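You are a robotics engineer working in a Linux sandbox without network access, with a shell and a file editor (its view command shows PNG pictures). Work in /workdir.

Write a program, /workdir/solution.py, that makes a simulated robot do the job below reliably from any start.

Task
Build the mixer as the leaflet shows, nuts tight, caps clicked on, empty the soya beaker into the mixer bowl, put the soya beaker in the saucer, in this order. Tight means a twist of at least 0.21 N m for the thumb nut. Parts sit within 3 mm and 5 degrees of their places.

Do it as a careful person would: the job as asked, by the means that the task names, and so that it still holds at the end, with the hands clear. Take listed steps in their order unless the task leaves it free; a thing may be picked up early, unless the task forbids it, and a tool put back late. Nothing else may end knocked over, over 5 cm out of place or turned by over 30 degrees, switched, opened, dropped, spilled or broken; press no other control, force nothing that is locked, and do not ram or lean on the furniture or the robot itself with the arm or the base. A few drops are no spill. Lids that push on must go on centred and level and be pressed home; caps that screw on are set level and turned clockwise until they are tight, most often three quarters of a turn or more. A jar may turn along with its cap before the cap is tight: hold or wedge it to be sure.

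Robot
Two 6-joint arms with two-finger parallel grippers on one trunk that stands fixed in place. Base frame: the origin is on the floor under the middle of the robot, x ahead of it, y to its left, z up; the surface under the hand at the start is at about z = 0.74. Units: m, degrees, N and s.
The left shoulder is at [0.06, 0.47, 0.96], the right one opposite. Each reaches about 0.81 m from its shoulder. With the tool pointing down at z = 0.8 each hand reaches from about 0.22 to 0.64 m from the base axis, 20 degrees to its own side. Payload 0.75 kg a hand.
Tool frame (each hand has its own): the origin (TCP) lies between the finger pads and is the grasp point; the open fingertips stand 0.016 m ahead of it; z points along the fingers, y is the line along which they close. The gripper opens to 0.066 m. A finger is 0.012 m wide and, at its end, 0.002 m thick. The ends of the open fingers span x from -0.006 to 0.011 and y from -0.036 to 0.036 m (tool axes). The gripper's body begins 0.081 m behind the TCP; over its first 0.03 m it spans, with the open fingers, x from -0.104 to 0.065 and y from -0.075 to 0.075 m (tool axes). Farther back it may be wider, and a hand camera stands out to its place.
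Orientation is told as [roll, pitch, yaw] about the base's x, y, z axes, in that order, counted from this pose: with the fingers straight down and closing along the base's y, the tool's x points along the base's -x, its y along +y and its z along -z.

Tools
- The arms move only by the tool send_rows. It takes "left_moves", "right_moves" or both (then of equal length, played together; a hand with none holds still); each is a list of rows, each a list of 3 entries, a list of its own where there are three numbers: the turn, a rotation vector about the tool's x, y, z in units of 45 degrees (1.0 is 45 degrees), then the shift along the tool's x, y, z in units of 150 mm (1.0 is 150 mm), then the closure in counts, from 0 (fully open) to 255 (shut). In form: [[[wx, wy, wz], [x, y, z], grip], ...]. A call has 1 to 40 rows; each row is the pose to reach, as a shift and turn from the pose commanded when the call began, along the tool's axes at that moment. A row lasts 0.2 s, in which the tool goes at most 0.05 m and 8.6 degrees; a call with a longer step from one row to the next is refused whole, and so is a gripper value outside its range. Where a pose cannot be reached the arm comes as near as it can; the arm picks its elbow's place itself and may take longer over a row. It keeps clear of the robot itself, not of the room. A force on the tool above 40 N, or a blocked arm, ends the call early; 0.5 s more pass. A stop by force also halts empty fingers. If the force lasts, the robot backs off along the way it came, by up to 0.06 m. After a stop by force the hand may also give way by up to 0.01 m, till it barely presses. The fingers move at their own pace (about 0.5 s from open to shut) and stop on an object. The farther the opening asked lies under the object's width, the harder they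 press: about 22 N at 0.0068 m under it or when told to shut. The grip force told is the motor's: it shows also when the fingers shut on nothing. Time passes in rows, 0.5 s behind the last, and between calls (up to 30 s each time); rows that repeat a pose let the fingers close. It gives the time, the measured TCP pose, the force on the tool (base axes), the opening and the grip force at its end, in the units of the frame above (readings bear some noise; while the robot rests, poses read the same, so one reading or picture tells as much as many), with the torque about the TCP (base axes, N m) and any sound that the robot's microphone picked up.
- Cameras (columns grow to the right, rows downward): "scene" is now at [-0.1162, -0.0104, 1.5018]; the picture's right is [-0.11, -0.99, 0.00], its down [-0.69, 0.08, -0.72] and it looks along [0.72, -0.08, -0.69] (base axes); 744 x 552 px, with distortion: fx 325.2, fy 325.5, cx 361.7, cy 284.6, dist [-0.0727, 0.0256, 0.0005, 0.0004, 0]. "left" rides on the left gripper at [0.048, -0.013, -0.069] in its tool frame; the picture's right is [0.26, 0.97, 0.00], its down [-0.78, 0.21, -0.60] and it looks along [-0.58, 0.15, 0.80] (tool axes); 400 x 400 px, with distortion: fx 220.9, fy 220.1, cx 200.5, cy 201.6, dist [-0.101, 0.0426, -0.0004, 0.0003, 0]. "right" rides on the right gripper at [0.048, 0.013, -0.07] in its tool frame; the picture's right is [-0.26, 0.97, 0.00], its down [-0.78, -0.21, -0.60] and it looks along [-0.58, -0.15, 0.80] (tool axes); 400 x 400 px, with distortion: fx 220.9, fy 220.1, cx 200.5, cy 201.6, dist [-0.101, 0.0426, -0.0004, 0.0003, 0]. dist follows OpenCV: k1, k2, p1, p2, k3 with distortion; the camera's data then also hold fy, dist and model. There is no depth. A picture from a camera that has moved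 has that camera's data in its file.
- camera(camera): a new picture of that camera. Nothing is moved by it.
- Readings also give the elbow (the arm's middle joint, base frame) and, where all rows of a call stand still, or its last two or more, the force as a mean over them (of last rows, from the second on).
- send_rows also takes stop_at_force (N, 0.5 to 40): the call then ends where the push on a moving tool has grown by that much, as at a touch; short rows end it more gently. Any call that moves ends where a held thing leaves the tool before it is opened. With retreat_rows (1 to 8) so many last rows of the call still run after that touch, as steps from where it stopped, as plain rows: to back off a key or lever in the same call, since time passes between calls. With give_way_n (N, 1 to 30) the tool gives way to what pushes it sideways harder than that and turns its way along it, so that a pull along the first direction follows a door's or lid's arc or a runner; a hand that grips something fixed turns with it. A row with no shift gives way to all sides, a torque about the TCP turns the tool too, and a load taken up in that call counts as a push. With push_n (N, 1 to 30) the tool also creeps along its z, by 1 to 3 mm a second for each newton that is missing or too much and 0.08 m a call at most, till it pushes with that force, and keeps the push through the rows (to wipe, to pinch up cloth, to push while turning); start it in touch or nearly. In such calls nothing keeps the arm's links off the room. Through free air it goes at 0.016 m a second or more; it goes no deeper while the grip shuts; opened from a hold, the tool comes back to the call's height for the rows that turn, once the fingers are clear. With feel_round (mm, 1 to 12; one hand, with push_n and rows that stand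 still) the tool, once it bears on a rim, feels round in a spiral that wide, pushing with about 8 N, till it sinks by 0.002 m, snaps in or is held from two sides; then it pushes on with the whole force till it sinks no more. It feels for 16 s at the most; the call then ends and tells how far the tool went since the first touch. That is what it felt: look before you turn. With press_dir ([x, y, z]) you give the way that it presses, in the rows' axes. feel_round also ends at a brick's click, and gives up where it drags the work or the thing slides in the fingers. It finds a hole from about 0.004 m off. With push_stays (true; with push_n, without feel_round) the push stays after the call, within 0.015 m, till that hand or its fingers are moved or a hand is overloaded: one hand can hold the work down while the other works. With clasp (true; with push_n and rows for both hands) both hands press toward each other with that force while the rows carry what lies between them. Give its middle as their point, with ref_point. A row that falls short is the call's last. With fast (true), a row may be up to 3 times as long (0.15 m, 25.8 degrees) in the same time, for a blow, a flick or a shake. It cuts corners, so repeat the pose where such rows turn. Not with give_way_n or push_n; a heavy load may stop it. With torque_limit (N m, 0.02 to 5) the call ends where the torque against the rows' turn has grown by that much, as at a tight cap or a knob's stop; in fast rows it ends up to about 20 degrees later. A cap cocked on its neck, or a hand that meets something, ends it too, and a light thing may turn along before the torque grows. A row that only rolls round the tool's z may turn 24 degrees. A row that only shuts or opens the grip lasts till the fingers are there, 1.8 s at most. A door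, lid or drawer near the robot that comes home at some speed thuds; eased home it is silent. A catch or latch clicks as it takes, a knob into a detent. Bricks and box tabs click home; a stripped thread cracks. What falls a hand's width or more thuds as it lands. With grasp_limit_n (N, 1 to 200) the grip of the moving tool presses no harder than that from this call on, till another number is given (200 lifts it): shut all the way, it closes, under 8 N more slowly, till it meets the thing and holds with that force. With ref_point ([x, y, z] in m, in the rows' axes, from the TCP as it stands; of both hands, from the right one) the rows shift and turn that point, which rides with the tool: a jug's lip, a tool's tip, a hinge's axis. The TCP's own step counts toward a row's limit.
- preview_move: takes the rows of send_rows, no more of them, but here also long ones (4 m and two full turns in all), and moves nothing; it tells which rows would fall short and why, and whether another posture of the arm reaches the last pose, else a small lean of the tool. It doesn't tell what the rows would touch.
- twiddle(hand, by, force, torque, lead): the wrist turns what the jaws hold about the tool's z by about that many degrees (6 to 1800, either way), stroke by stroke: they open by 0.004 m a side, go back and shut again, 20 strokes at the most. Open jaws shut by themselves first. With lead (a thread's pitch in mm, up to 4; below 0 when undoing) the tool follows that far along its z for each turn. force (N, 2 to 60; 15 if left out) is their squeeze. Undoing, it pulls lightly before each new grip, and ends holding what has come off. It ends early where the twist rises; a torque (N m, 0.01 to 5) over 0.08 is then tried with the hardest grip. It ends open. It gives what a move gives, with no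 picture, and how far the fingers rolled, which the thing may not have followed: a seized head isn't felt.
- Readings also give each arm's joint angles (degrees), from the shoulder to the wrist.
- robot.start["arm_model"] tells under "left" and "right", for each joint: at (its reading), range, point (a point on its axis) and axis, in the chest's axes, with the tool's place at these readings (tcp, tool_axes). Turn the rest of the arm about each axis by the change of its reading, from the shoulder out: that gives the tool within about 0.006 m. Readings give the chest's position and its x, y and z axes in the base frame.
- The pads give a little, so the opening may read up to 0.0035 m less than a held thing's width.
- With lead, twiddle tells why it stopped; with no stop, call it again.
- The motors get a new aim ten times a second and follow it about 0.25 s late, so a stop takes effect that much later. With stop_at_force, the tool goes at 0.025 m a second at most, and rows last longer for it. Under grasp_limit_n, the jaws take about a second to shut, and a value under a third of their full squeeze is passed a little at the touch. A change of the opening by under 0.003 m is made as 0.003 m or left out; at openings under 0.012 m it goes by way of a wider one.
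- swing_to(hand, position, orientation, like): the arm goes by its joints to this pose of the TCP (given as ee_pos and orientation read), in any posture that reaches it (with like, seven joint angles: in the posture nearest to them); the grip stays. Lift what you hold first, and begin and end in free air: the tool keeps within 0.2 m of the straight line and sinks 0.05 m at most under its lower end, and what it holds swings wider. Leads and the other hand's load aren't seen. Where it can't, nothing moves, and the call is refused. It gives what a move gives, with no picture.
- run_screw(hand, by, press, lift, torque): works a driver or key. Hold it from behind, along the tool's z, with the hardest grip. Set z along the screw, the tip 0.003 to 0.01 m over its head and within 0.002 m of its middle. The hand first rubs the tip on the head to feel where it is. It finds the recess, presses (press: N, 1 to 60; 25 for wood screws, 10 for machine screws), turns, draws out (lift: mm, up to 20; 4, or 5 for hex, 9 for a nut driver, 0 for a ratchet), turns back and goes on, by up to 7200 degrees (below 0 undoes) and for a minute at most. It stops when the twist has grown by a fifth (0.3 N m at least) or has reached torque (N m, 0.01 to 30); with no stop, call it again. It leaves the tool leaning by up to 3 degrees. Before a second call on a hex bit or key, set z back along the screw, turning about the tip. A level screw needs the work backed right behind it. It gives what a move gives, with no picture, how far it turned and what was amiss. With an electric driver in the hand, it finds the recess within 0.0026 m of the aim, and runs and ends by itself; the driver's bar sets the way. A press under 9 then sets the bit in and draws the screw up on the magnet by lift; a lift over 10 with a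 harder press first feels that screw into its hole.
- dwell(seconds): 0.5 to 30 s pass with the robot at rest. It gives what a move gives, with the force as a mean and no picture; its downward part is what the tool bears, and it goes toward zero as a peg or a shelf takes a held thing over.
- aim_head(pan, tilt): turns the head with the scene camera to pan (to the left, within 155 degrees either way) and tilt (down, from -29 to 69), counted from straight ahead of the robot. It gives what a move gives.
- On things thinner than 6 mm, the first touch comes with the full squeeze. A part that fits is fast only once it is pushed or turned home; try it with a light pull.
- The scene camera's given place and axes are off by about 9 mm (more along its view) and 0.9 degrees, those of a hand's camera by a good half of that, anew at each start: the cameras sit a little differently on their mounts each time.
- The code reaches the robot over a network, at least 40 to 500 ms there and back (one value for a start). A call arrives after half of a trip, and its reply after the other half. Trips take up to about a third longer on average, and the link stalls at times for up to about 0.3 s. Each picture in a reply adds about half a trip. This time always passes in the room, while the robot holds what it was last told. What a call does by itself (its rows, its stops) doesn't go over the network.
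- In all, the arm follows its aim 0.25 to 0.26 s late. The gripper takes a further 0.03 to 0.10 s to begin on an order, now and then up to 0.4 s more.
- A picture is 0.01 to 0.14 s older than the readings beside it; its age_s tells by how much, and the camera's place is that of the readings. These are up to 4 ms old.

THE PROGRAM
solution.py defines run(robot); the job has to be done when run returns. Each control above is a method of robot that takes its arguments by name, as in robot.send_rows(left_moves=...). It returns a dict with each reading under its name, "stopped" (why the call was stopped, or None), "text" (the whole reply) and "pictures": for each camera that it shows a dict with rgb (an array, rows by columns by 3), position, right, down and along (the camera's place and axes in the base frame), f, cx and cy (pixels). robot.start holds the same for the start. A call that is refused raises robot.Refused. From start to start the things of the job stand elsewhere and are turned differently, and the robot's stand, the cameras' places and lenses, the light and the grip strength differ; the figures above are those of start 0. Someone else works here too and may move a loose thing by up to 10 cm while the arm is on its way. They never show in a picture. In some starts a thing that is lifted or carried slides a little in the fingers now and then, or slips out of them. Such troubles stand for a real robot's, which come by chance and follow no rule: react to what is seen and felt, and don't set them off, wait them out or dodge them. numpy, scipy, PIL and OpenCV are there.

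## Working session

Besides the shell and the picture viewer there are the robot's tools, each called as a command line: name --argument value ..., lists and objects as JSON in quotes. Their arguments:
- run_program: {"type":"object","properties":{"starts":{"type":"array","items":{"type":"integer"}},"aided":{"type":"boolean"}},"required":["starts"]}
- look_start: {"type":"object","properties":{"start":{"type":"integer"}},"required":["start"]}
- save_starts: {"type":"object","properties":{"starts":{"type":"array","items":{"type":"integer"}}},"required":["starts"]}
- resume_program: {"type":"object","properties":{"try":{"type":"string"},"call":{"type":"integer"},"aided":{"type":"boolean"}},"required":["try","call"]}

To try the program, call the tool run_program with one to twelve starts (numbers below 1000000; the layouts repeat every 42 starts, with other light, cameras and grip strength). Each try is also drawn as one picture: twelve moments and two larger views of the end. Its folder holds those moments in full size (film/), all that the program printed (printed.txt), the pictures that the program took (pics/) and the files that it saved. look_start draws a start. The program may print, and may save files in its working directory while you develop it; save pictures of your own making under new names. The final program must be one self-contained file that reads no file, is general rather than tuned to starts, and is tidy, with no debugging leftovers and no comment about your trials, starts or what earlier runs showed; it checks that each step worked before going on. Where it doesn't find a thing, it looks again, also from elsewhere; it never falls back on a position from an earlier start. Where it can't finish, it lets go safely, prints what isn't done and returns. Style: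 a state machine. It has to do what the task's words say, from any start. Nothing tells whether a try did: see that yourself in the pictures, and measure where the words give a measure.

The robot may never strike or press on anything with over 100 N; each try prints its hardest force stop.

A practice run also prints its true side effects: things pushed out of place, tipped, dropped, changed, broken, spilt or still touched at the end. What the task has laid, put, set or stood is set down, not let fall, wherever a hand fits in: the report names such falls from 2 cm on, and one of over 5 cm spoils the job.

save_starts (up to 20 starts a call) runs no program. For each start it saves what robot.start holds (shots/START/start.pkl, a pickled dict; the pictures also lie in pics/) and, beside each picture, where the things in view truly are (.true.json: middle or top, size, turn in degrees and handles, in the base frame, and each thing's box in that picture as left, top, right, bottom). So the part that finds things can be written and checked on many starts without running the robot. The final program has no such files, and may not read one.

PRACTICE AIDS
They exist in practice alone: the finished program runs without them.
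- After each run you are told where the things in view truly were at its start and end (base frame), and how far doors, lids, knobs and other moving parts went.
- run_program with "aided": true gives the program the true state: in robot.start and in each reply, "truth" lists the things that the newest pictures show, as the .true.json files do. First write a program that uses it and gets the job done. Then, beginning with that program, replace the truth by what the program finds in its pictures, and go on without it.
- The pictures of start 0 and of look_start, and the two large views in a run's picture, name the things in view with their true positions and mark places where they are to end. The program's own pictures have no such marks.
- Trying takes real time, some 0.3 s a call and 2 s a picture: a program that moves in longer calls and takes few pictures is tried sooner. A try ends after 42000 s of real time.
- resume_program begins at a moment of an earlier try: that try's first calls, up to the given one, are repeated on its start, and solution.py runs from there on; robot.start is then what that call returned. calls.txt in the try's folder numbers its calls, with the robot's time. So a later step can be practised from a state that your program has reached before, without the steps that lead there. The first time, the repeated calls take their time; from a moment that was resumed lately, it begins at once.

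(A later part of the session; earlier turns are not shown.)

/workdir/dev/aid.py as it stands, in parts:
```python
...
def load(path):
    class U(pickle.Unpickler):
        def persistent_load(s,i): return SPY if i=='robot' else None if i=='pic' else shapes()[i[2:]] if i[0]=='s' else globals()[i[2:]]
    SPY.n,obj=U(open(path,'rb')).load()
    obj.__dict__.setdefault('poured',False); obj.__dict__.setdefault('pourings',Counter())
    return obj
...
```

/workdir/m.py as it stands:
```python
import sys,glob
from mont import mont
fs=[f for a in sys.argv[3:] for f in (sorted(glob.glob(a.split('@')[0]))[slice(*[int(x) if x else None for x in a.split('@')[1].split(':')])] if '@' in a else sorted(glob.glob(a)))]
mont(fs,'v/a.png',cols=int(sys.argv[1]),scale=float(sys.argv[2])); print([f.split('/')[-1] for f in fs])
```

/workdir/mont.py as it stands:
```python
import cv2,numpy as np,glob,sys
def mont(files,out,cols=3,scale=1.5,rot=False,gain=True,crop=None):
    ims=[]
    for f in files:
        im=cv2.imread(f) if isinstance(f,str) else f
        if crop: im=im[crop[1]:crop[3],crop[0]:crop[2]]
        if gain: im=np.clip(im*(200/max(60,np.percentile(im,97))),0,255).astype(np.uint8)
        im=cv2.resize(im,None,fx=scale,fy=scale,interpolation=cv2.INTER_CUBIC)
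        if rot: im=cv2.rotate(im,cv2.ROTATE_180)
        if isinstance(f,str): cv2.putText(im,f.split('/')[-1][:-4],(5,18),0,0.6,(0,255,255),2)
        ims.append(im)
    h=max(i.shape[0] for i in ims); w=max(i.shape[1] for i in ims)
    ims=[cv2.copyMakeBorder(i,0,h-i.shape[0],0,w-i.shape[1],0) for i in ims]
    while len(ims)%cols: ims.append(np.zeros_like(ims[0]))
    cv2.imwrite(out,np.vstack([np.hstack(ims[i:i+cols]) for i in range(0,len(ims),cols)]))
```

```bash
cd /workdir && cat src/i_hand.py
```

```text
# ---------------------------------------------------------------------------
# The hands: looking, travelling, taking hold and letting go
# ---------------------------------------------------------------------------

PAD_X = 3 * MM
TIP = np.array([4, 0, 16]) * MM
VIEWING_TURNS = [rot_z(yaw * DEG) @ rot_y(lean * DEG) @ rot_x(tip * DEG) @ TOOL_DOWN
                 for yaw in range(0, 360, 15) for lean in range(-45, 61, 15) for tip in (0, -20, 20)]


def backed(T, distance):
    return T @ pose(p=(0, 0, -distance))


# A way to take a thing: the tool's pose in the thing's frame as it is held, and as the fingers come in.
Grasp = namedtuple("Grasp", "held entry pinch lean")


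def grasps(kind, T, rough=False):
    """The ways to pinch a thing that lies at T. Rough ones may also come in tipped to a side."""
    upright, back = T[:3, :3], inv(T)
    if not kind.period and abs(T[2, 2]) < 0.99:
        upright = upright @ rot_z(heading(T[2, :2]))
    for pinch in kind.pinches:
        y, point = upright @ pinch.closing, T[:3, 3] + upright @ pinch.point
        level = abs(y[2] - (pinch.closing[2] if abs(pinch.closing[2]) < 0.5 else 0)) < 0.12
        if pinch.rough <= rough and (level or kind.period):
            down, pads = unit(y * y[2] - UP), pose(p=[-PAD_X, 0, -pinch.depth])
            for lean, tip in itertools.product(pinch.leans, (0, -11, 11) if pinch.rough else (0,)):
                z = down * np.cos(lean * DEG) + cross(y, down) * np.sin(lean * DEG)
                at = back @ pose(np.column_stack([cross(y, z), y, z]), point)
                yield Grasp(at @ pads, at @ pose(rot_x(tip * DEG)) @ pads, pinch, np.hypot(lean, 4 * tip))


class Hand(Arm):
    def __init__(self, robot, world, side):
        super().__init__(robot, world.estimator, side)
        self.world, self.parked = world, True
        self.home = pose(TOOL_DOWN, [0.33, -0.42 * self.sign, 1.08])

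    def wake(self):
        """Goes to its resting place and finds out how its camera is mounted."""
        self.swing(self.home)
        self.read(self.robot.dwell(seconds=1))
        self.camera = Camera(self)
        for gap in (0.066, 0.03, 0.066):
            self.set_grip(gap, 2)
            self.camera.calibrate()

    # Looking

    def look(self, *wanted, others=3):
        """Takes a picture and fits the wanted things in it, and the largest others. True if all wanted showed."""
        view = self.view = self.camera.shoot()
        sizes = {}
        for thing in self.world.things:
            if thing.known and thing not in wanted and not thing.held and thing.name != "leaflet":
                shown = view.pixels_of(apply(thing.pose, thing.shape.edges[::12, :3]))[1]
                sizes[thing] = shown.mean() * np.sqrt(thing.shape.radius) / norm(thing.middle - view.pose[:3, 3]) ** 2
        largest = [thing for thing in sorted(sizes, key=sizes.get, reverse=True)[:others] if sizes[thing] > 0.3]
        self.seen = {thing: observe(view, thing, thing in wanted) for thing in [*largest, *wanted]}
        return all(self.seen[thing] for thing in wanted)

    def viewpoints(self, point, distance, sight=-UP, high=False):
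        """Tool poses with their costs, best first, from which the camera sees a point, as nearly along sight
        as may be. High ones keep away from wherever a thing might stand."""
        ray = self.camera.local[:3, :3] @ unit([0, -0.15, 1])
        extras = np.array([0] if high else [0, 0.035, 0.08])
        poses = np.array([pose(R, point - R @ (self.camera.local[:3, 3] + ray * (distance + extra)))
                          for extra in extras for R in VIEWING_TURNS])
        costs = self.strain(poses) + (np.arccos(np.minimum(poses[:, :3, :3] @ ray @ sight, 1)) / (30 * DEG)) ** 2
        costs += 0.1 * np.abs(self.readings_for(poses) - self.q).sum(1) + 40 * extras.repeat(len(VIEWING_TURNS))
        if high:
            costs[(poses[:, 2, 3] < TABLE_Z + 0.19) | (poses[:, 0, 3] > 0.56)] = np.inf
        obstacles = self.world.obstacles()
        screens = [(thing.shape, inv(thing.pose)) for thing in self.world.standing()
                   if thing.shape.distance(apply(inv(thing.pose), [point]), 1.0) > 0]
        for k in np.argsort(costs)[:np.isfinite(costs).sum()]:
            eye = apply(poses[k], self.camera.local[:3, 3])
            hidden = not high and any(shape.hides(apply(back, eye), apply(back, [point + unit(eye - point) * 0.015]),
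                                                  4 * MM)[0] for shape, back in screens)
            if not hidden and self.clearance(obstacles, poses[k], self.OPENING) > 0.024:
                yield costs[k], poses[k]

    def peer(self, point, distance, sight=-UP, high=False, wanted=()):
        """Goes where the camera sees the point, and looks. Returns the view."""
        for _, T in itertools.islice(self.viewpoints(point, distance, sight, high), 15):
            if self.route(T):
                self.travel(T)
                if self.grip:
                    self.set_grip(self.OPENING)
                self.look(*wanted)
                return self.view
        raise NoViewpoint("the %s hand finds no place to look from" % self.side)

    def view_cost(self, T):
        """Grows as the camera sees the fingertips more from the side than from above."""
        sight = T[..., 2, :3] @ unit([-0.048, 0, 0.08])
        return (np.maximum(0, np.arccos(np.clip(-sight, -1, 1)) - 35 * DEG) / (25 * DEG)) ** 2

    # Travelling

    def clearance(self, obstacles, T, gap=None, load=True):
        shape = hand_shape(round((self.gap if gap is None else gap) / MM))
        least = obstacles.clearance(shape, T)
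        if T[0, 3] < 0.42 and T[2, 3] < 1.0:
            x, y, z = apply(self.chain(self.readings_for(T))[0], shape.cloud).T
            trunk = np.maximum(x - 0.178, z - 0.84)
            shoulder = np.maximum(np.hypot(x - 0.06, np.abs(y) - 0.47) - 0.12, z - 0.98)
            least = min(least, trunk.min(), shoulder.min())
        if T[2, 2] > -0.95 and T[2, 3] - T[2, 2] * self.HAND < TABLE_Z + 0.24:
            _, axes, points = self.chain(self.readings_for(T))
            forearm = pose(np.column_stack([cross(axes[1], axes[3]), axes[1], axes[3]]), points[3])
            least = min(least, obstacles.clearance(FOREARM, forearm))
        if self.held and load:
            least = min(least, obstacles.clearance(self.held.shape, T @ self.held.local))
        return least

    def keeps_clear(self, obstacles, path, margin):
        return all(self.clearance(obstacles, self.tool_at(q)) > margin for q in path)

    def way_up(self, obstacles, T, height):
        """Readings from T up to a height with room to spare; drawn back, in or off the wall if need be."""
        margin = min(5 * MM, self.clearance(obstacles, T) - MM)
        inward = unit((self.shoulder - T[:3, 3]) * [1, 1, 0])
        for back, pull, aside in ((0, 0, 0), (0, 0.02, 0), (0, 0.05, 0), (0, 0, 0.03), (0.035, 0, 0), (0, 0.09, 0),
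                                  (0.035, 0.05, 0), (0.02, 0, 0.06), (0, 0.15, 0)):
            foot = backed(T, back)
            top = pose(T[:3, :3], foot[:3, 3] + [0, aside, max(0, height - foot[2, 3])] + inward * pull)
            if self.solve(top, -2 * DEG) is not None and self.clearance(obstacles, top) > 0.022:
                legs = self.straight(foot, start=T), self.straight(top, start=foot)
                if all(legs) and self.keeps_clear(obstacles, legs[0] + legs[1], margin):
                    return [self.readings_for(T)] + legs[0] * (1 + bool(back)) + legs[1]
        return None

    def joint_ways(self, a, b):
        """Ways between two postures by the joints: the direct one, then some that swerve from the wall."""
        for swerve in np.outer([0, 10 * DEG, 20 * DEG], np.eye(6)[0]):
            corners, path = [a, a + swerve, b + swerve, b], []
            for p, q in zip(corners, corners[1:]):
                count = int(np.ceil(np.abs((q - p) * [0.6, 0.6, 0.5, 0.25, 0.25, 0.15]).max() / 0.02))
                path += [p + (q - p) * (k + 1) / count for k in range(count)]
            yield path + [b]

    def level_ways(self, A, B):
        """Ways between two tool poses on which a vessel stays level, turning either way round."""
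        gap = B[:3, :3] @ A[:3, :3].T
        yaw = np.arctan2(gap[1, 0] - gap[0, 1], gap[0, 0] + gap[1, 1])
        rest = rot_log(rot_z(-yaw) @ gap)
        for bulge, turn in itertools.product((0, 0.08, -0.08, 0.16, 0.24), (yaw, yaw - np.copysign(2 * np.pi, yaw))):
            shares = np.linspace(0, 1, 2 + int(max(norm((B - A)[:3, 3]) + 2 * abs(bulge), 0.2 * abs(turn)) / 0.02))
            poses = np.array([pose(rot_z(turn * s) @ rot_exp(rest * s) @ A[:3, :3], (A + (B - A) * s)[:3, 3])
                              for s in shares])
            poses[:, :2, 3] += unit(poses[:, :2, 3] - self.shoulder[:2]) * bulge * np.sin(np.pi * shares)[:, None]
            path = self.readings_for(poses)
            if self.permits(path, -2 * DEG).all() and np.abs(np.diff(path, axis=0)).max() < 25 * DEG:
                yield list(path[1:])

    def route(self, goal):
        """Legs of readings that lead clear of everything to goal, or None."""
        start, obstacles = self.pose, self.world.obstacles()
        gap = pose_gap(goal, start)
        if norm(gap[:3]) + 0.15 * norm(gap[3:]) < 0.09:
            path = self.straight(goal, 0.012)
            margin = min(8 * MM, self.clearance(obstacles, start) - MM, self.clearance(obstacles, goal) - MM)
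            if path and self.keeps_clear(obstacles, path, margin):
                return [path]
        ends = []
        for height in np.arange(min(start[2, 3], goal[2, 3]), 1.16, 0.025):
            up = self.way_up(obstacles, start, height)
            down = up and self.way_up(obstacles, goal, height)
            if down:
                if self.held and self.held.kind.vessel:
                    ways = self.level_ways(self.tool_at(up[-1]), self.tool_at(down[-1]))
                else:
                    ways = self.joint_ways(up[-1], down[-1])
                ends.append((up, ways, down))
                across = next(ways, None)
                if across and self.keeps_clear(obstacles, across, 0.02):
                    return [up[1:], across, down[-2::-1]]
        for up, ways, down in ends:
            for across in ways:
                if self.keeps_clear(obstacles, across, 0.018):
                    return [up[1:], across, down[-2::-1]]
        return None

    def park(self):
        if not self.parked:
            self.travel(self.home)
            self.parked = True

    def travel(self, goal):
        """Goes clear of everything to goal. The other hand makes way first."""
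        self.other.park()
        self.parked = False
        self.anchor()
        legs = self.route(goal) if self.solve(goal) is not None else None
        if legs is None:
            raise Setback("no clear way for the %s hand" % self.side)
        stride = 1 if self.held and self.held.name == "beaker" else 2
        self.follow([q for leg in legs for q in leg[stride - 1:-1:stride] + leg[-1:] * 2])
        self.check()

    def check(self):
        """Raises a setback if the last move was cut short or the load is gone."""
        if self.held and self.gap < self.held_gap - max(3 * MM, 0.2 * self.held_gap):
            thing, self.held = self.held, None
            thing.lose()
            raise Setback("the %s slipped out of the fingers" % thing.name)
        if self.stopped:
            raise Setback("the %s arm was stopped: %s" % (self.side, self.stopped))

    # Taking hold and letting go

    def access(self, T, pinch, around, everything):
        """The opening, the way back and the room on either side of a finger with which the tool can come in to T."""
        def room(extra, P=T, obstacles=around):
            return self.clearance(obstacles, P, min(self.OPENING, pinch.width + extra), False)

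        extras = np.array([8, 6] if pinch.width == HUB_WALL * MM else [20, 15, 11, 8, 6]) * MM
        for extra in extras if room(extras[-1]) > 0.8 * MM else []:
            side = min(room(extra, raised(T, 4 * MM)), extra / 2)
            if side < min(4.5 * MM, extra / 2 - 0.5 * MM) and extra > extras[-1] or room(extra) < 0.8 * MM:
                continue
            for distance in (0.02, 0.04, 0.06, 0.08, 0.1):
                above = backed(T, distance)
                if self.solve(above) is None or room(extra, above) < 3 * MM:
                    break
                if distance > 0.03 and room(extra, above, everything) > extra / 2:
                    return min(self.OPENING, pinch.width + extra), distance, side
        return None

    def take(self, thing, grasp):
        """Closes the fingers on the thing, and tells the filter where that leaves it in the hand."""
        pinch = self.pinch = grasp.pinch
        self.set_grip(0, 2)
        if abs(self.gap - pinch.width) > 4.5 * MM:
            self.set_grip(min(pinch.width + 12 * MM, self.OPENING), 2)
            thing.known = not thing.loose
            raise Setback("the fingers did not close on the %s as meant" % thing.name)
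        local, R = inv(self.pose) @ thing.pose, inv(grasp.held)[:3, :3]
        if not thing.kind.period and not pinch.closing[2]:
            R = rot_between(R[:, 2], local[:3, 2] * [1, 0, 1]) @ R
        point = apply(grasp.held, [PAD_X, 0, pinch.depth])
        A = np.eye(6)
        A[:3, 3:] = skew(R @ point)
        thing.reset(self, pose(R, apply(local, point) * [1, 0, 1] - R @ point),
                    A @ variances([1.5, 0.5, 1.5], [1.5, 2.5, 1.5]) @ A.T)
        self.held, self.held_gap, self.taken_at = thing, self.gap, thing.pose

    def let_go(self):
        thing, self.held = self.held, None
        thing.attach(self.estimator)
        self.set_grip(min(self.pinch.width + (7 if self.pinch.width == HUB_WALL * MM else 12) * MM, self.OPENING), 2)

    def lift(self, height):
        """Goes straight up, drawing in toward the shoulder where the reach asks for it."""
        inward = unit((self.shoulder - self.pose[:3, 3]) * [1, 1, 0])
        goals = (nudged(self.pose, np.r_[UP + inward * share, 0, 0, 0] * height) for share in (0, 0.2, 0.5, 1))
        self.move(next((goal for goal in goals if self.straight(goal)), self.pose), 0.012)

    def withdraw(self, distance=0.035):
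        """Draws the open fingers back along themselves."""
        if self.straight(backed(self.pose, distance)):
            self.move(backed(self.pose, distance), 0.012)
        else:
            self.lift(distance)
```

```bash
cd /workdir && ls runs/088_start310 | head; cat runs/088_start310/printed.txt | cut -c1-260; grep -n -i "force\|stop" runs/088_start310/calls.txt | head -20 | cut -c1-260; head -5 runs/088_start310/calls.txt | cut -c1-260
```

```text
calls.txt
film
film.png
pics
printed.txt
solution.py
Setback: the bush is not where it was seen
Setback: the left arm was stopped: left hand out of reach, approached as far as the arm can
Setback: the left arm was stopped: stopped in row 6 (left hand): the force on the tool passed its limit at 52 N (the readings are from after the stop); the commanded pose is now the measured one
Setback: no clear way for the left hand
Setback: no clear way for the left hand
Setback: no clear way for the left hand
Setback: no clear way for the left hand
Setback: the paddle slipped out of the fingers
The job is done.
1 1.7 s swing_to
2 3.4 s dwell
3 3.8 s camera
4 5.1 s send_rows
5 5.4 s camera
```

```bash
cd /workdir && cat runs/088_start313/printed.txt | cut -c1-260; ls runs/088_start313/pics | wc -l; ls runs/088_start313/pics | head -5
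```

```text
Setback: the shaft cap did not click
The job is done.
470
000_left.json
000_left.png
000_right.json
000_right.png
000_scene.json
```

```bash
cd /workdir && ls runs/088_start310/pics | wc -l; cat runs/088_start310/pics/$(ls runs/088_start310/pics | grep json | sed -n 50p); wc -l runs/088_start310/calls.txt; awk '{print $4}' runs/088_start310/calls.txt | sort | uniq -c; ls runs/088_start310/pics | grep png | sed 's/.png//' | tr '\n' ' ' | sed 's/_left/L/g; s/_right/R/g' | cut -c1-3000
```

```text
858
{"position": [0.388, -0.1117, 1.043], "right": [-0.4626, -0.8828, -0.0815], "down": [-0.8846, 0.4535, 0.1092], "along": [-0.0594, 0.1226, -0.9907], "f": 220.9, "cx": 200.5, "cy": 201.6, "fy": 220.1, "dist": [-0.101, 0.0426, -0.0004, 0.0003, 0], "model": "radial", "age_s": 0.023}1877 runs/088_start310/calls.txt
    426 camera
      2 dwell
   1438 send_rows
     11 swing_to
000L 000R 000_scene 003L 006L 008L 010L 014R 016R 019R 021R 024L 026L 029L 032L 036R 039R 042R 044R 047R 049R 054R 056R 065R 068R 076R 080R 082R 086R 089R 098R 100R 1010L 1022L 1026R 1027R 1030R 1033R 1037R 1040R 1042R 1049R 1062R 1075R 1085R 108R 1094R 1096R 1099R 1101R 1103R 1105R 1107R 1109R 1111R 1113R 1115R 1119L 1121L 1123L 1125L 1127L 1129L 112R 1131L 1133L 1136R 1138R 1141R 1143R 1145R 1147R 1149R 114R 1151R 1153R 1155R 1157R 1159R 1162L 1164L 1166L 1168L 1172R 1174R 1181R 1183R 1185R 118R 119R 1200R 1203R 1204R 1207R 1209R 1215R 1217R 1219R 1221R 1235R 1238R 1239R 1242R 1245R 1252R 1254R 1256R 1258R 1265R 126R 1273R 1289R 128R 1292R 1293R 1296R 1298R 1306R 1308R 130R 1310R 1312R 1314R 1316R 1331R 1334R 1335R 1338R 1340R 1344R 1346R 1348R 135L 1364R 1367R 1368R 1370R 1372R 1375R 1377R 1382R 1384R 1386R 1388R 138L 1397R 1400R 1401R 1404R 1417R 1427R 1436R 1446R 1458R 1469R 1477R 1490R 1503R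 1506R 1509R 1515R 1517R 1519R 1521R 1526R 152L 1536R 1548R 1551R 1552R 1555R 155L 1565R 1572R 1579R 1590R 1598R 1607R 160R 1618R 163R 1641R 1664R 1667R 1670R 1674R 1676R 1678R 1680R 1690R 1693R 1696R 1697R 1699R 1701R 1704R 1706R 1710R 1712R 1719R 1722R 1725R 1728R 1730R 1734R 1736R 1738R 1740R 1744R 174R 1752R 1755R 1756R 1760R 176R 1775R 1778R 1780R 1786R 1788R 178R 1790R 1792R 1797R 1806R 1814R 1825R 1829R 182R 1830R 1834R 1848R 184R 1852R 1854R 1862R 1865R 1886R 1892R 1896L 1900L 1902L 1907L 1909L 1916L 1918L 1920L 1923R 1924R 1926R 1927R 1929R 1930R 1932R 1933R 1935R 1936R 1938R 1939R 1941R 1942R 1944R 1945R 1947R 1948R 194R 1950R 1951R 196R 198R 202R 204R 216R 218R 220R 224R 226R 229R 231R 236R 238R 245R 249R 251R 257R 259R 267R 270R 272R 276R 278R 282R 284R 292R 296L 298L 315L 318L 322L 324L 336L 339L 344R 346R 358R 362R 365R 367R 383R 386R 389R 391R 403R 406R 409R 411R 422R 426R 430L 432L 445L 449L 454R 456R 472R 476R 480R 482R 491R 495R 499R 501R 510R 513R 517R 519R 528R 531R 534R 536R 546R 550R 553R 555R 563R 566R 569R 571R 585R 588R 591R 593R 603R 606R 610L 613L 626L 629L 633R 635R 646R 650R 654R 656R 669R 672R 675R 677R 688R 691R 694R 696R 707R 710R 713R 715R 728R 733R 737R 739R 747R 750R 754L 756L 760L 762L 764L 772L 784L 797L 809L 822L 827L 830L 836L 839L 841L 847L 850L 852L 858L 861L 863L 869L 872L 874L 880L 883L 885L 891L 894L 896L 902L 905L 907L 913L 916L 918L 925L 928L 931L 936L 938L 940L 947L 957L 971L 984L 997L 
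```

View /workdir/runs/088_start310/film.png

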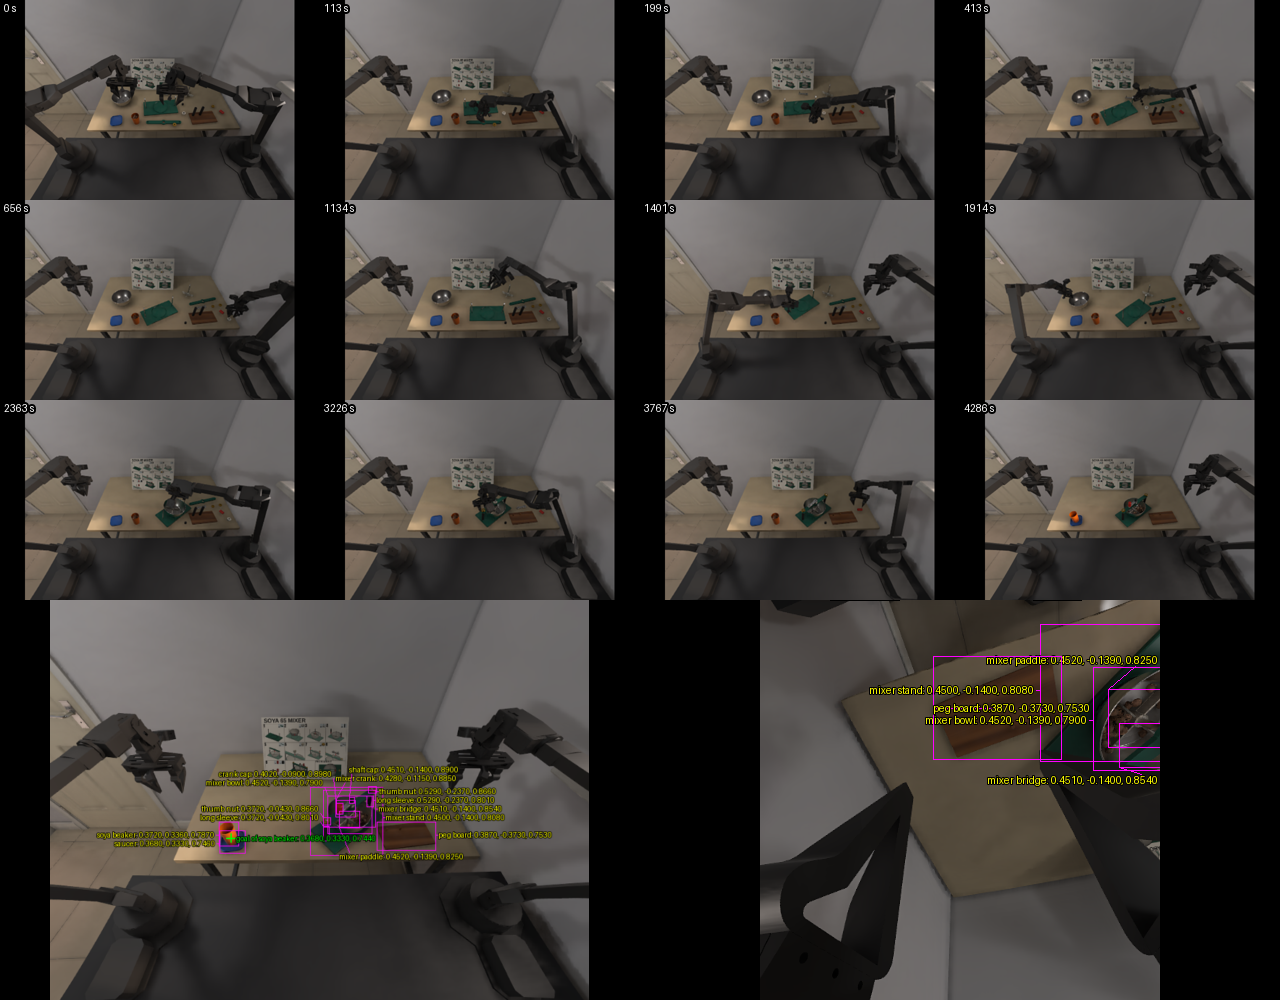

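```bash
cd /workdir && python - <<'E'
import json,glob,numpy as np
for n in [754,756,760,762,764,772,784,797,809,822,827,830,836,839,841,847,850,852,858,861,863,869,872,874,880,883,885,891,894,896,902,905,907,913,916,918,925,928,931,936,938,940,947,957,971,984,997,1010,1022]:
    d=json.load(open(f'runs/088_start310/pics/{n}_left.json')); print(n,np.round(np.array(d['position'])*1e3),np.round(d['along'],2),np.round(d['right'],2))
E
python m.py 6 0.5 $(for n in 754 756 760 762 764 772 784 797 809 822 827 830 836 839 841 847 850 852; do echo runs/088_start310/pics/${n}_left.png; done)
```

```text
754 [531. 440. 907.] [ 0.79 -0.21 -0.57] [ 0.    0.94 -0.35]
756 [540. 426. 870.] [ 0.79 -0.21 -0.57] [ 0.    0.94 -0.34]
760 [544. 419. 884.] [ 0.79 -0.22 -0.57] [ 0.01  0.94 -0.34]
762 [419. -39. 887.] [ 0.77 -0.29 -0.57] [ 0.07  0.93 -0.37]
764 [420. -40. 884.] [ 0.77 -0.29 -0.56] [ 0.07  0.92 -0.38]
772 [420. -40. 879.] [ 0.77 -0.28 -0.57] [ 0.06  0.92 -0.38]
784 [422. -40. 879.] [ 0.78 -0.29 -0.55] [ 0.07  0.92 -0.39]
797 [422. -41. 877.] [ 0.76 -0.28 -0.58] [ 0.05  0.93 -0.37]
809 [422. -44. 891.] [ 0.76 -0.3  -0.57] [ 0.07  0.92 -0.4 ]
822 [ 408.  -17. 1012.] [ 0.75 -0.23 -0.62] [ 0.03  0.95 -0.32]
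827 [ 403.   16. 1045.] [ 0.72 -0.21 -0.67] [ 0.03  0.96 -0.26]
830 [546. 437. 888.] [ 0.64 -0.44 -0.62] [ 0.3   0.9  -0.33]
836 [545. 448. 889.] [ 0.65 -0.44 -0.62] [ 0.27  0.89 -0.36]
839 [513. 448. 891.] [ 0.77 -0.28 -0.57] [ 0.08  0.94 -0.34]
841 [516. 441. 868.] [ 0.77 -0.27 -0.58] [ 0.08  0.94 -0.34]
847 [521. 433. 883.] [ 0.77 -0.27 -0.57] [ 0.08  0.94 -0.33]
850 [522. 434. 904.] [ 0.77 -0.28 -0.58] [ 0.09  0.94 -0.33]
852 [521. 428. 893.] [ 0.75 -0.23 -0.62] [ 0.06  0.96 -0.28]
858 [513. 438. 891.] [ 0.75 -0.23 -0.62] [ 0.06  0.96 -0.28]
861 [510. 450. 891.] [ 0.77 -0.27 -0.57] [ 0.08  0.94 -0.34]
863 [513. 442. 868.] [ 0.77 -0.27 -0.57] [ 0.07  0.94 -0.34]
869 [517. 436. 884.] [ 0.77 -0.27 -0.58] [ 0.07  0.94 -0.34]
872 [519. 437. 903.] [ 0.77 -0.27 -0.57] [ 0.08  0.94 -0.34]
874 [520. 428. 893.] [ 0.75 -0.23 -0.62] [ 0.06  0.96 -0.29]
880 [515. 440. 889.] [ 0.75 -0.23 -0.62] [ 0.05  0.95 -0.29]
883 [510. 451. 890.] [ 0.78 -0.27 -0.57] [ 0.07  0.94 -0.34]
885 [514. 442. 867.] [ 0.77 -0.26 -0.58] [ 0.06  0.94 -0.34]
891 [518. 436. 884.] [ 0.78 -0.26 -0.57] [ 0.06  0.94 -0.35]
894 [518. 436. 904.] [ 0.78 -0.26 -0.57] [ 0.06  0.94 -0.35]
896 [519. 429. 893.] [ 0.77 -0.22 -0.61] [ 0.02  0.95 -0.31]
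902 [514. 439. 890.] [ 0.77 -0.21 -0.61] [ 0.01  0.95 -0.33]
905 [510. 448. 890.] [ 0.79 -0.24 -0.57] [ 0.05  0.94 -0.34]
907 [512. 438. 867.] [ 0.78 -0.25 -0.58] [ 0.05  0.94 -0.34]
913 [517. 434. 885.] [ 0.77 -0.25 -0.58] [ 0.04  0.94 -0.34]
916 [516. 434. 904.] [ 0.77 -0.25 -0.59] [ 0.04  0.94 -0.34]
918 [518. 429. 890.] [ 0.78 -0.21 -0.59] [-0.03  0.92 -0.38]
925 [511. 440. 889.] [ 0.78 -0.2  -0.59] [-0.05  0.92 -0.39]
928 [534. 460. 906.] [ 0.7  -0.43 -0.57] [ 0.27  0.9  -0.34]
931 [540. 445. 868.] [ 0.7  -0.42 -0.58] [ 0.27  0.9  -0.34]
936 [543. 436. 884.] [ 0.7  -0.43 -0.57] [ 0.28  0.9  -0.33]
938 [417. -39. 886.] [ 0.75 -0.28 -0.59] [ 0.06  0.93 -0.36]
940 [422. -40. 887.] [ 0.77 -0.3  -0.56] [ 0.07  0.92 -0.4 ]
947 [420. -42. 876.] [ 0.77 -0.31 -0.55] [ 0.06  0.91 -0.42]
957 [421. -43. 873.] [ 0.77 -0.3  -0.56] [ 0.06  0.91 -0.4 ]
971 [422. -43. 873.] [ 0.76 -0.3  -0.57] [ 0.06  0.91 -0.4 ]
984 [422. -42. 871.] [ 0.75 -0.3  -0.6 ] [ 0.05  0.92 -0.4 ]
997 [416. -40. 901.] [ 0.71 -0.27 -0.65] [ 0.02  0.93 -0.37]
1010 [415. -46. 913.] [ 0.72 -0.3  -0.63] [ 0.03  0.92 -0.4 ]
1022 [401. -35. 913.] [ 0.7  -0.2  -0.69] [-0.08  0.93 -0.35]
['754_left.png', '756_left.png', '760_left.png', '762_left.png', '764_left.png', '772_left.png', '784_left.png', '797_left.png', '809_left.png', '822_left.png', '827_left.png', '830_left.png', '836_left.png', '839_left.png', '841_left.png', '847_left.png', '850_left.png', '852_left.png']
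```

View /workdir/v/a.png

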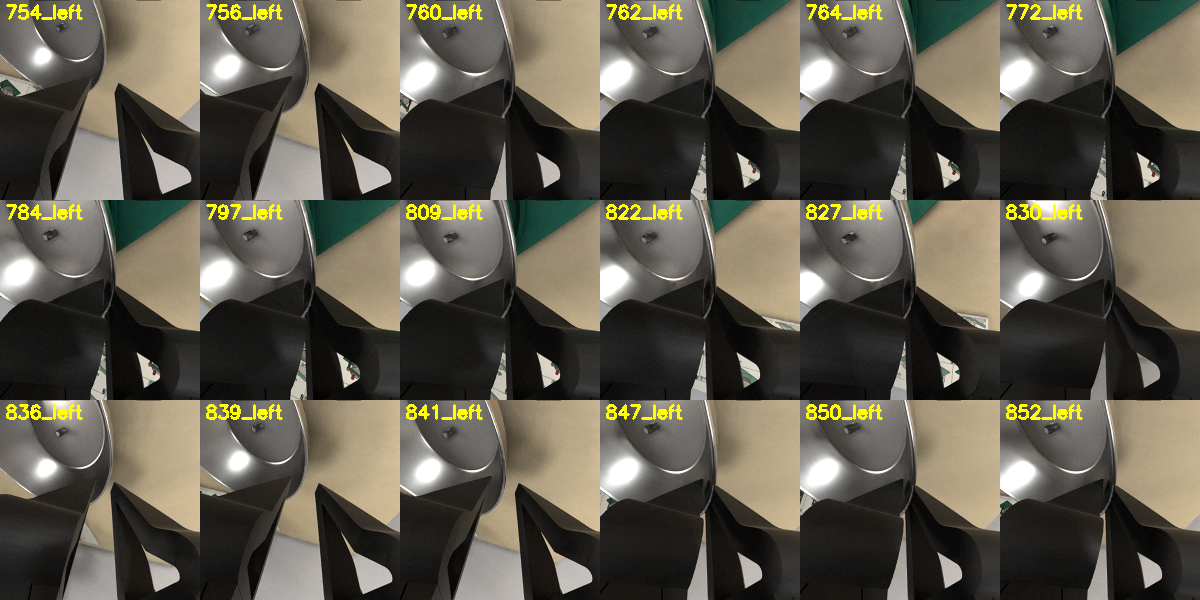

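```bash
cd /workdir && sed -n 1,175p src/f_arm.py
```

```text
# ---------------------------------------------------------------------------
# The arms: kinematics, and moves that allow for the joints' play
# ---------------------------------------------------------------------------

class Setback(Exception):
    """A step did not work as meant; the state machine decides how to go on."""


class NoViewpoint(Setback):
    """There is no place from which to look at something."""


class NoWay(Setback):
    """No way was found to take or move a thing."""


def orientation_matrix(roll_pitch_yaw):
    return Rotation.from_euler("xyz", roll_pitch_yaw, degrees=True).as_matrix() @ TOOL_DOWN


def raised(T, height):
    return T + np.outer([0, 0, height, 0], [0, 0, 0, 1])


def within(miss, allowed):
    return norm(miss[:2]) < allowed[0] and (np.abs(miss) < allowed).all()


class Arm:
    UPPER, CRANKED, FOREARM, HAND = 0.30585, 11.227 * DEG, 0.3, 0.1998
    LOWEST = np.radians([-120, -95, 14, -150, 18, -168])
    HIGHEST = np.radians([120, 68, 165, 150, 120, 168])
    EASY = np.radians([[-90, -60, 50, -60, 45, -110], [90, 50, 140, 60, 110, 110], [30, 20, 20, 60, 20, 50]])
    OFFSETS = np.radians([1.0, 0.4, 0.5, 2.6, 2.0, 2.6])
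    WANDER = np.radians([0.04, 0.04, 0.06, 0.08, 0.08, 0.08])
    SCATTER = np.radians([0.09, 0.13, 0.18, 0.13, 0.16, 0.13])
    LEARNABLE = np.radians([[0.8, 1.8, 3.0, 2.0, 2.0, 1.5], [0.1, 0.5, 0.3, 0.12, 0.15, 0.12]]).T
    STIFFNESS = np.array([130, 180, 180, 35, 35, 7.4])
    OPENING = 0.066

    def __init__(self, robot, estimator, side):
        self.robot, self.estimator, self.side = robot, estimator, side
        self.sign = 1 if side == "right" else -1
        self.shoulder = np.array([0.06, -0.47 * self.sign, 0.96])
        self.errors = np.zeros(15)
        self.index = estimator.enrol(self, np.diag(np.r_[self.OFFSETS, self.WANDER, 0.005, 0.005, 0.001] ** 2))
        self.q = None
        self.read(robot.start)
        self.command = self.q.copy()
        self.learnt, self.doubt = np.zeros((6, 2)), np.tile(np.diag([25.0, 0.5]), (6, 1, 1))
        self.grip, self.held, self.stopped, self.clicked, self.adrift = 0, None, None, False, False

    # Kinematics. Joint vectors are readings; poses are true ones, as far as the filter knows.

    def chain(self, q):
        """The nominal tool pose, and each joint's axis and a point on it."""
        turret = rot_z(q[0])
        elbow = self.shoulder + (turret @ rot_y(q[1] + self.CRANKED))[:, 2] * self.UPPER
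        forearm = turret @ rot_y(q[1] + q[2])
        wrist = elbow + forearm[:, 2] * self.FOREARM
        rolled = forearm @ rot_z(q[3])
        R = rolled @ rot_y(q[4]) @ rot_z(q[5])
        axes = np.array([UP, turret[:, 1], turret[:, 1], forearm[:, 2], rolled[:, 1], R[:, 2]])
        points = np.array([self.shoulder, self.shoulder, elbow, wrist, wrist, wrist])
        return pose(R, wrist + R[:, 2] * self.HAND), axes, points

    def inverse(self, T):
        """The nominal joint angles for a tool pose, or for an array of them."""
        w = T[..., :3, 3] - T[..., :3, 2] * self.HAND - self.shoulder
        a, b, d = self.UPPER, self.FOREARM, np.linalg.norm(w, axis=-1)
        lift = np.arccos(np.clip((a * a + d * d - b * b) / (2 * a * d), -1, 1))
        bend = np.arccos(np.clip((d * d - a * a - b * b) / (2 * a * b), -1, 1))
        q1, q2 = np.arctan2(w[..., 1], w[..., 0]), np.arccos(w[..., 2] / d) - lift - self.CRANKED
        q3 = bend + self.CRANKED
        c1, s1, c, s = (f(angle)[..., None] for angle in (q1, q2 + q3) for f in (np.cos, np.sin))
        outward, y = c1 * T[..., 0, :3] + s1 * T[..., 1, :3], c1 * T[..., 1, :3] - s1 * T[..., 0, :3]
        x, z = c * outward - s * T[..., 2, :3], s * outward + c * T[..., 2, :3]
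        return np.stack([q1, q2, q3, np.arctan2(y[..., 2], x[..., 2]), np.arccos(np.clip(z[..., 2], -1, 1)),
                         np.arctan2(z[..., 1], -z[..., 0])], -1)

    def shift(self, step):
        self.errors += step

    def tool_at(self, q):
        T = self.chain(q + self.errors[:6] + self.errors[6:12])[0]
        T[:3, 3] += self.errors[12:]
        return T

    @property
    def pose(self):
        return self.tool_at(self.q)

    def locate(self):
        _, axes, points = self.chain(self.q + self.errors[:6])
        twists = np.vstack([cross(points + self.errors[12:], axes).T, axes.T])
        J = self.estimator.locate()[1]
        J[:, self.index] = np.hstack([twists, twists, np.eye(6, 3)])
        return self.pose, J

    def readings_for(self, T):
        return self.inverse(T - pose(np.eye(3), self.errors[12:]) + np.eye(4)) - self.errors[:6] - self.errors[6:12]

    def permits(self, q, margin):
        """Whether postures lie within the joints' ranges, and keep the upper arm from leaning out to the side."""
        leaning = -self.sign * np.sin(q[..., 0]) * np.sin(np.minimum(q[..., 1], 0))
        return ((q > self.LOWEST + margin) & (q < self.HIGHEST - margin)).all(-1) & (leaning < 0.21 - margin / 2)

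    def solve(self, T, margin=0.0):
        """The readings at which the tool truly is at T, or None if it can't get there."""
        q = self.readings_for(T)
        return q if self.permits(q, margin) else None

    def strain(self, T):
        """How awkward tool poses are for the arm; infinite where they are out of reach."""
        q = self.readings_for(T)
        beyond = np.maximum(0, np.maximum(self.EASY[0] - q, q - self.EASY[1])) / self.EASY[2]
        return np.where(self.permits(q, 2.5 * DEG), (beyond ** 2).sum(-1), np.inf)

    # Readings

    def note(self, T):
        """Takes in a read tool pose; the part of the arm's error that wanders fades with travel."""
        q = self.inverse(T)
        if self.q is not None:
            keep = np.exp(-norm(q - self.q) / (40 * DEG) - 0.01)
            wander = slice(self.index.start + 6, self.index.start + 12)
            self.errors[6:12] *= keep
            self.estimator.replace(wander, keep * np.eye(len(self.estimator.P))[wander])
            self.estimator.P[wander, wander] += (1 - keep ** 2) * np.diag(self.WANDER ** 2)
        self.q = q

    def read(self, reply):
        side = self.side
        self.read_pose = pose(orientation_matrix(reply[side + "_orientation"]), reply[side + "_ee_pos"])
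        self.gap, self.force = reply[side + "_finger_gap"], np.array(reply[side + "_ft_force"])
        self.twist, self.joints = self.read_pose[:3, 2] @ reply[side + "_ft_torque"], reply[side + "_joint angles"]
        self.note(self.read_pose)
        return reply

    # Moves

    def play(self, q):
        """The middle and half the width of the band, counted from the command, in which the readings rest."""
        T, axes, points = self.chain(q)
        moment = 9 * (points[3] + T[:3, 2] * 0.085 - points)
        moment[1:3] += 7.75 * (points[2] - points[1:3]) + 4 * (points[3] - points[1:3])
        load = (cross(moment, -UP) * axes).sum(1)
        sag = [0, 0.25, 0.4, 0, 0, 0] + load * [0, 0.14, 0, 0.45, 0.3, 0]
        half = [0.14, 0.5, 0.42, 0.15, 0.18, 0.15] + load * [0, 0.08, 0, 0, 0, 0]
        return sag * DEG + self.learnt[:, 0], half * DEG + self.learnt[:, 1]

    def learn_play(self, miss, sense, travel):
        """A small Kalman filter for each joint. The band's middle changes with the posture."""
        keep = np.exp(-travel / 0.25 - 0.002)
        self.doubt[:, 0, 0] += (1 - keep ** 2) * (25 - self.doubt[:, 0, 0])
        self.doubt[:, [0, 1], [1, 0]] *= keep
        dragged = (sense == 0) & (np.abs(miss) > 0.15 * DEG)
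        sense = np.where(dragged, np.sign(miss), sense)
        h = np.column_stack([np.abs(sense), -sense])
        Ph = np.einsum("jab,jb->ja", self.doubt, h)
        gain = Ph / (1 + (h * Ph).sum(1, keepdims=True))
        self.doubt -= gain[:, :, None] * Ph[:, None]
        self.learnt = np.clip(self.learnt + gain * miss[:, None], -self.LEARNABLE, self.LEARNABLE)

    def commands_along(self, path):
        """Commands that make the readings follow path, where that ends, and which way each joint went last."""
        commands, last, sense = [], self.q, np.zeros(6)
        for q in path:
            moving = np.abs(q - last) > 0.02 * DEG
            sense = np.where(moving, np.sign(q - last), sense)
            sag, half = self.play(q)
            if not commands:
                commands.append(last - sag + sense * half)
            last = np.where(moving, q, last)
            commands.append(last - sag + sense * half)
```

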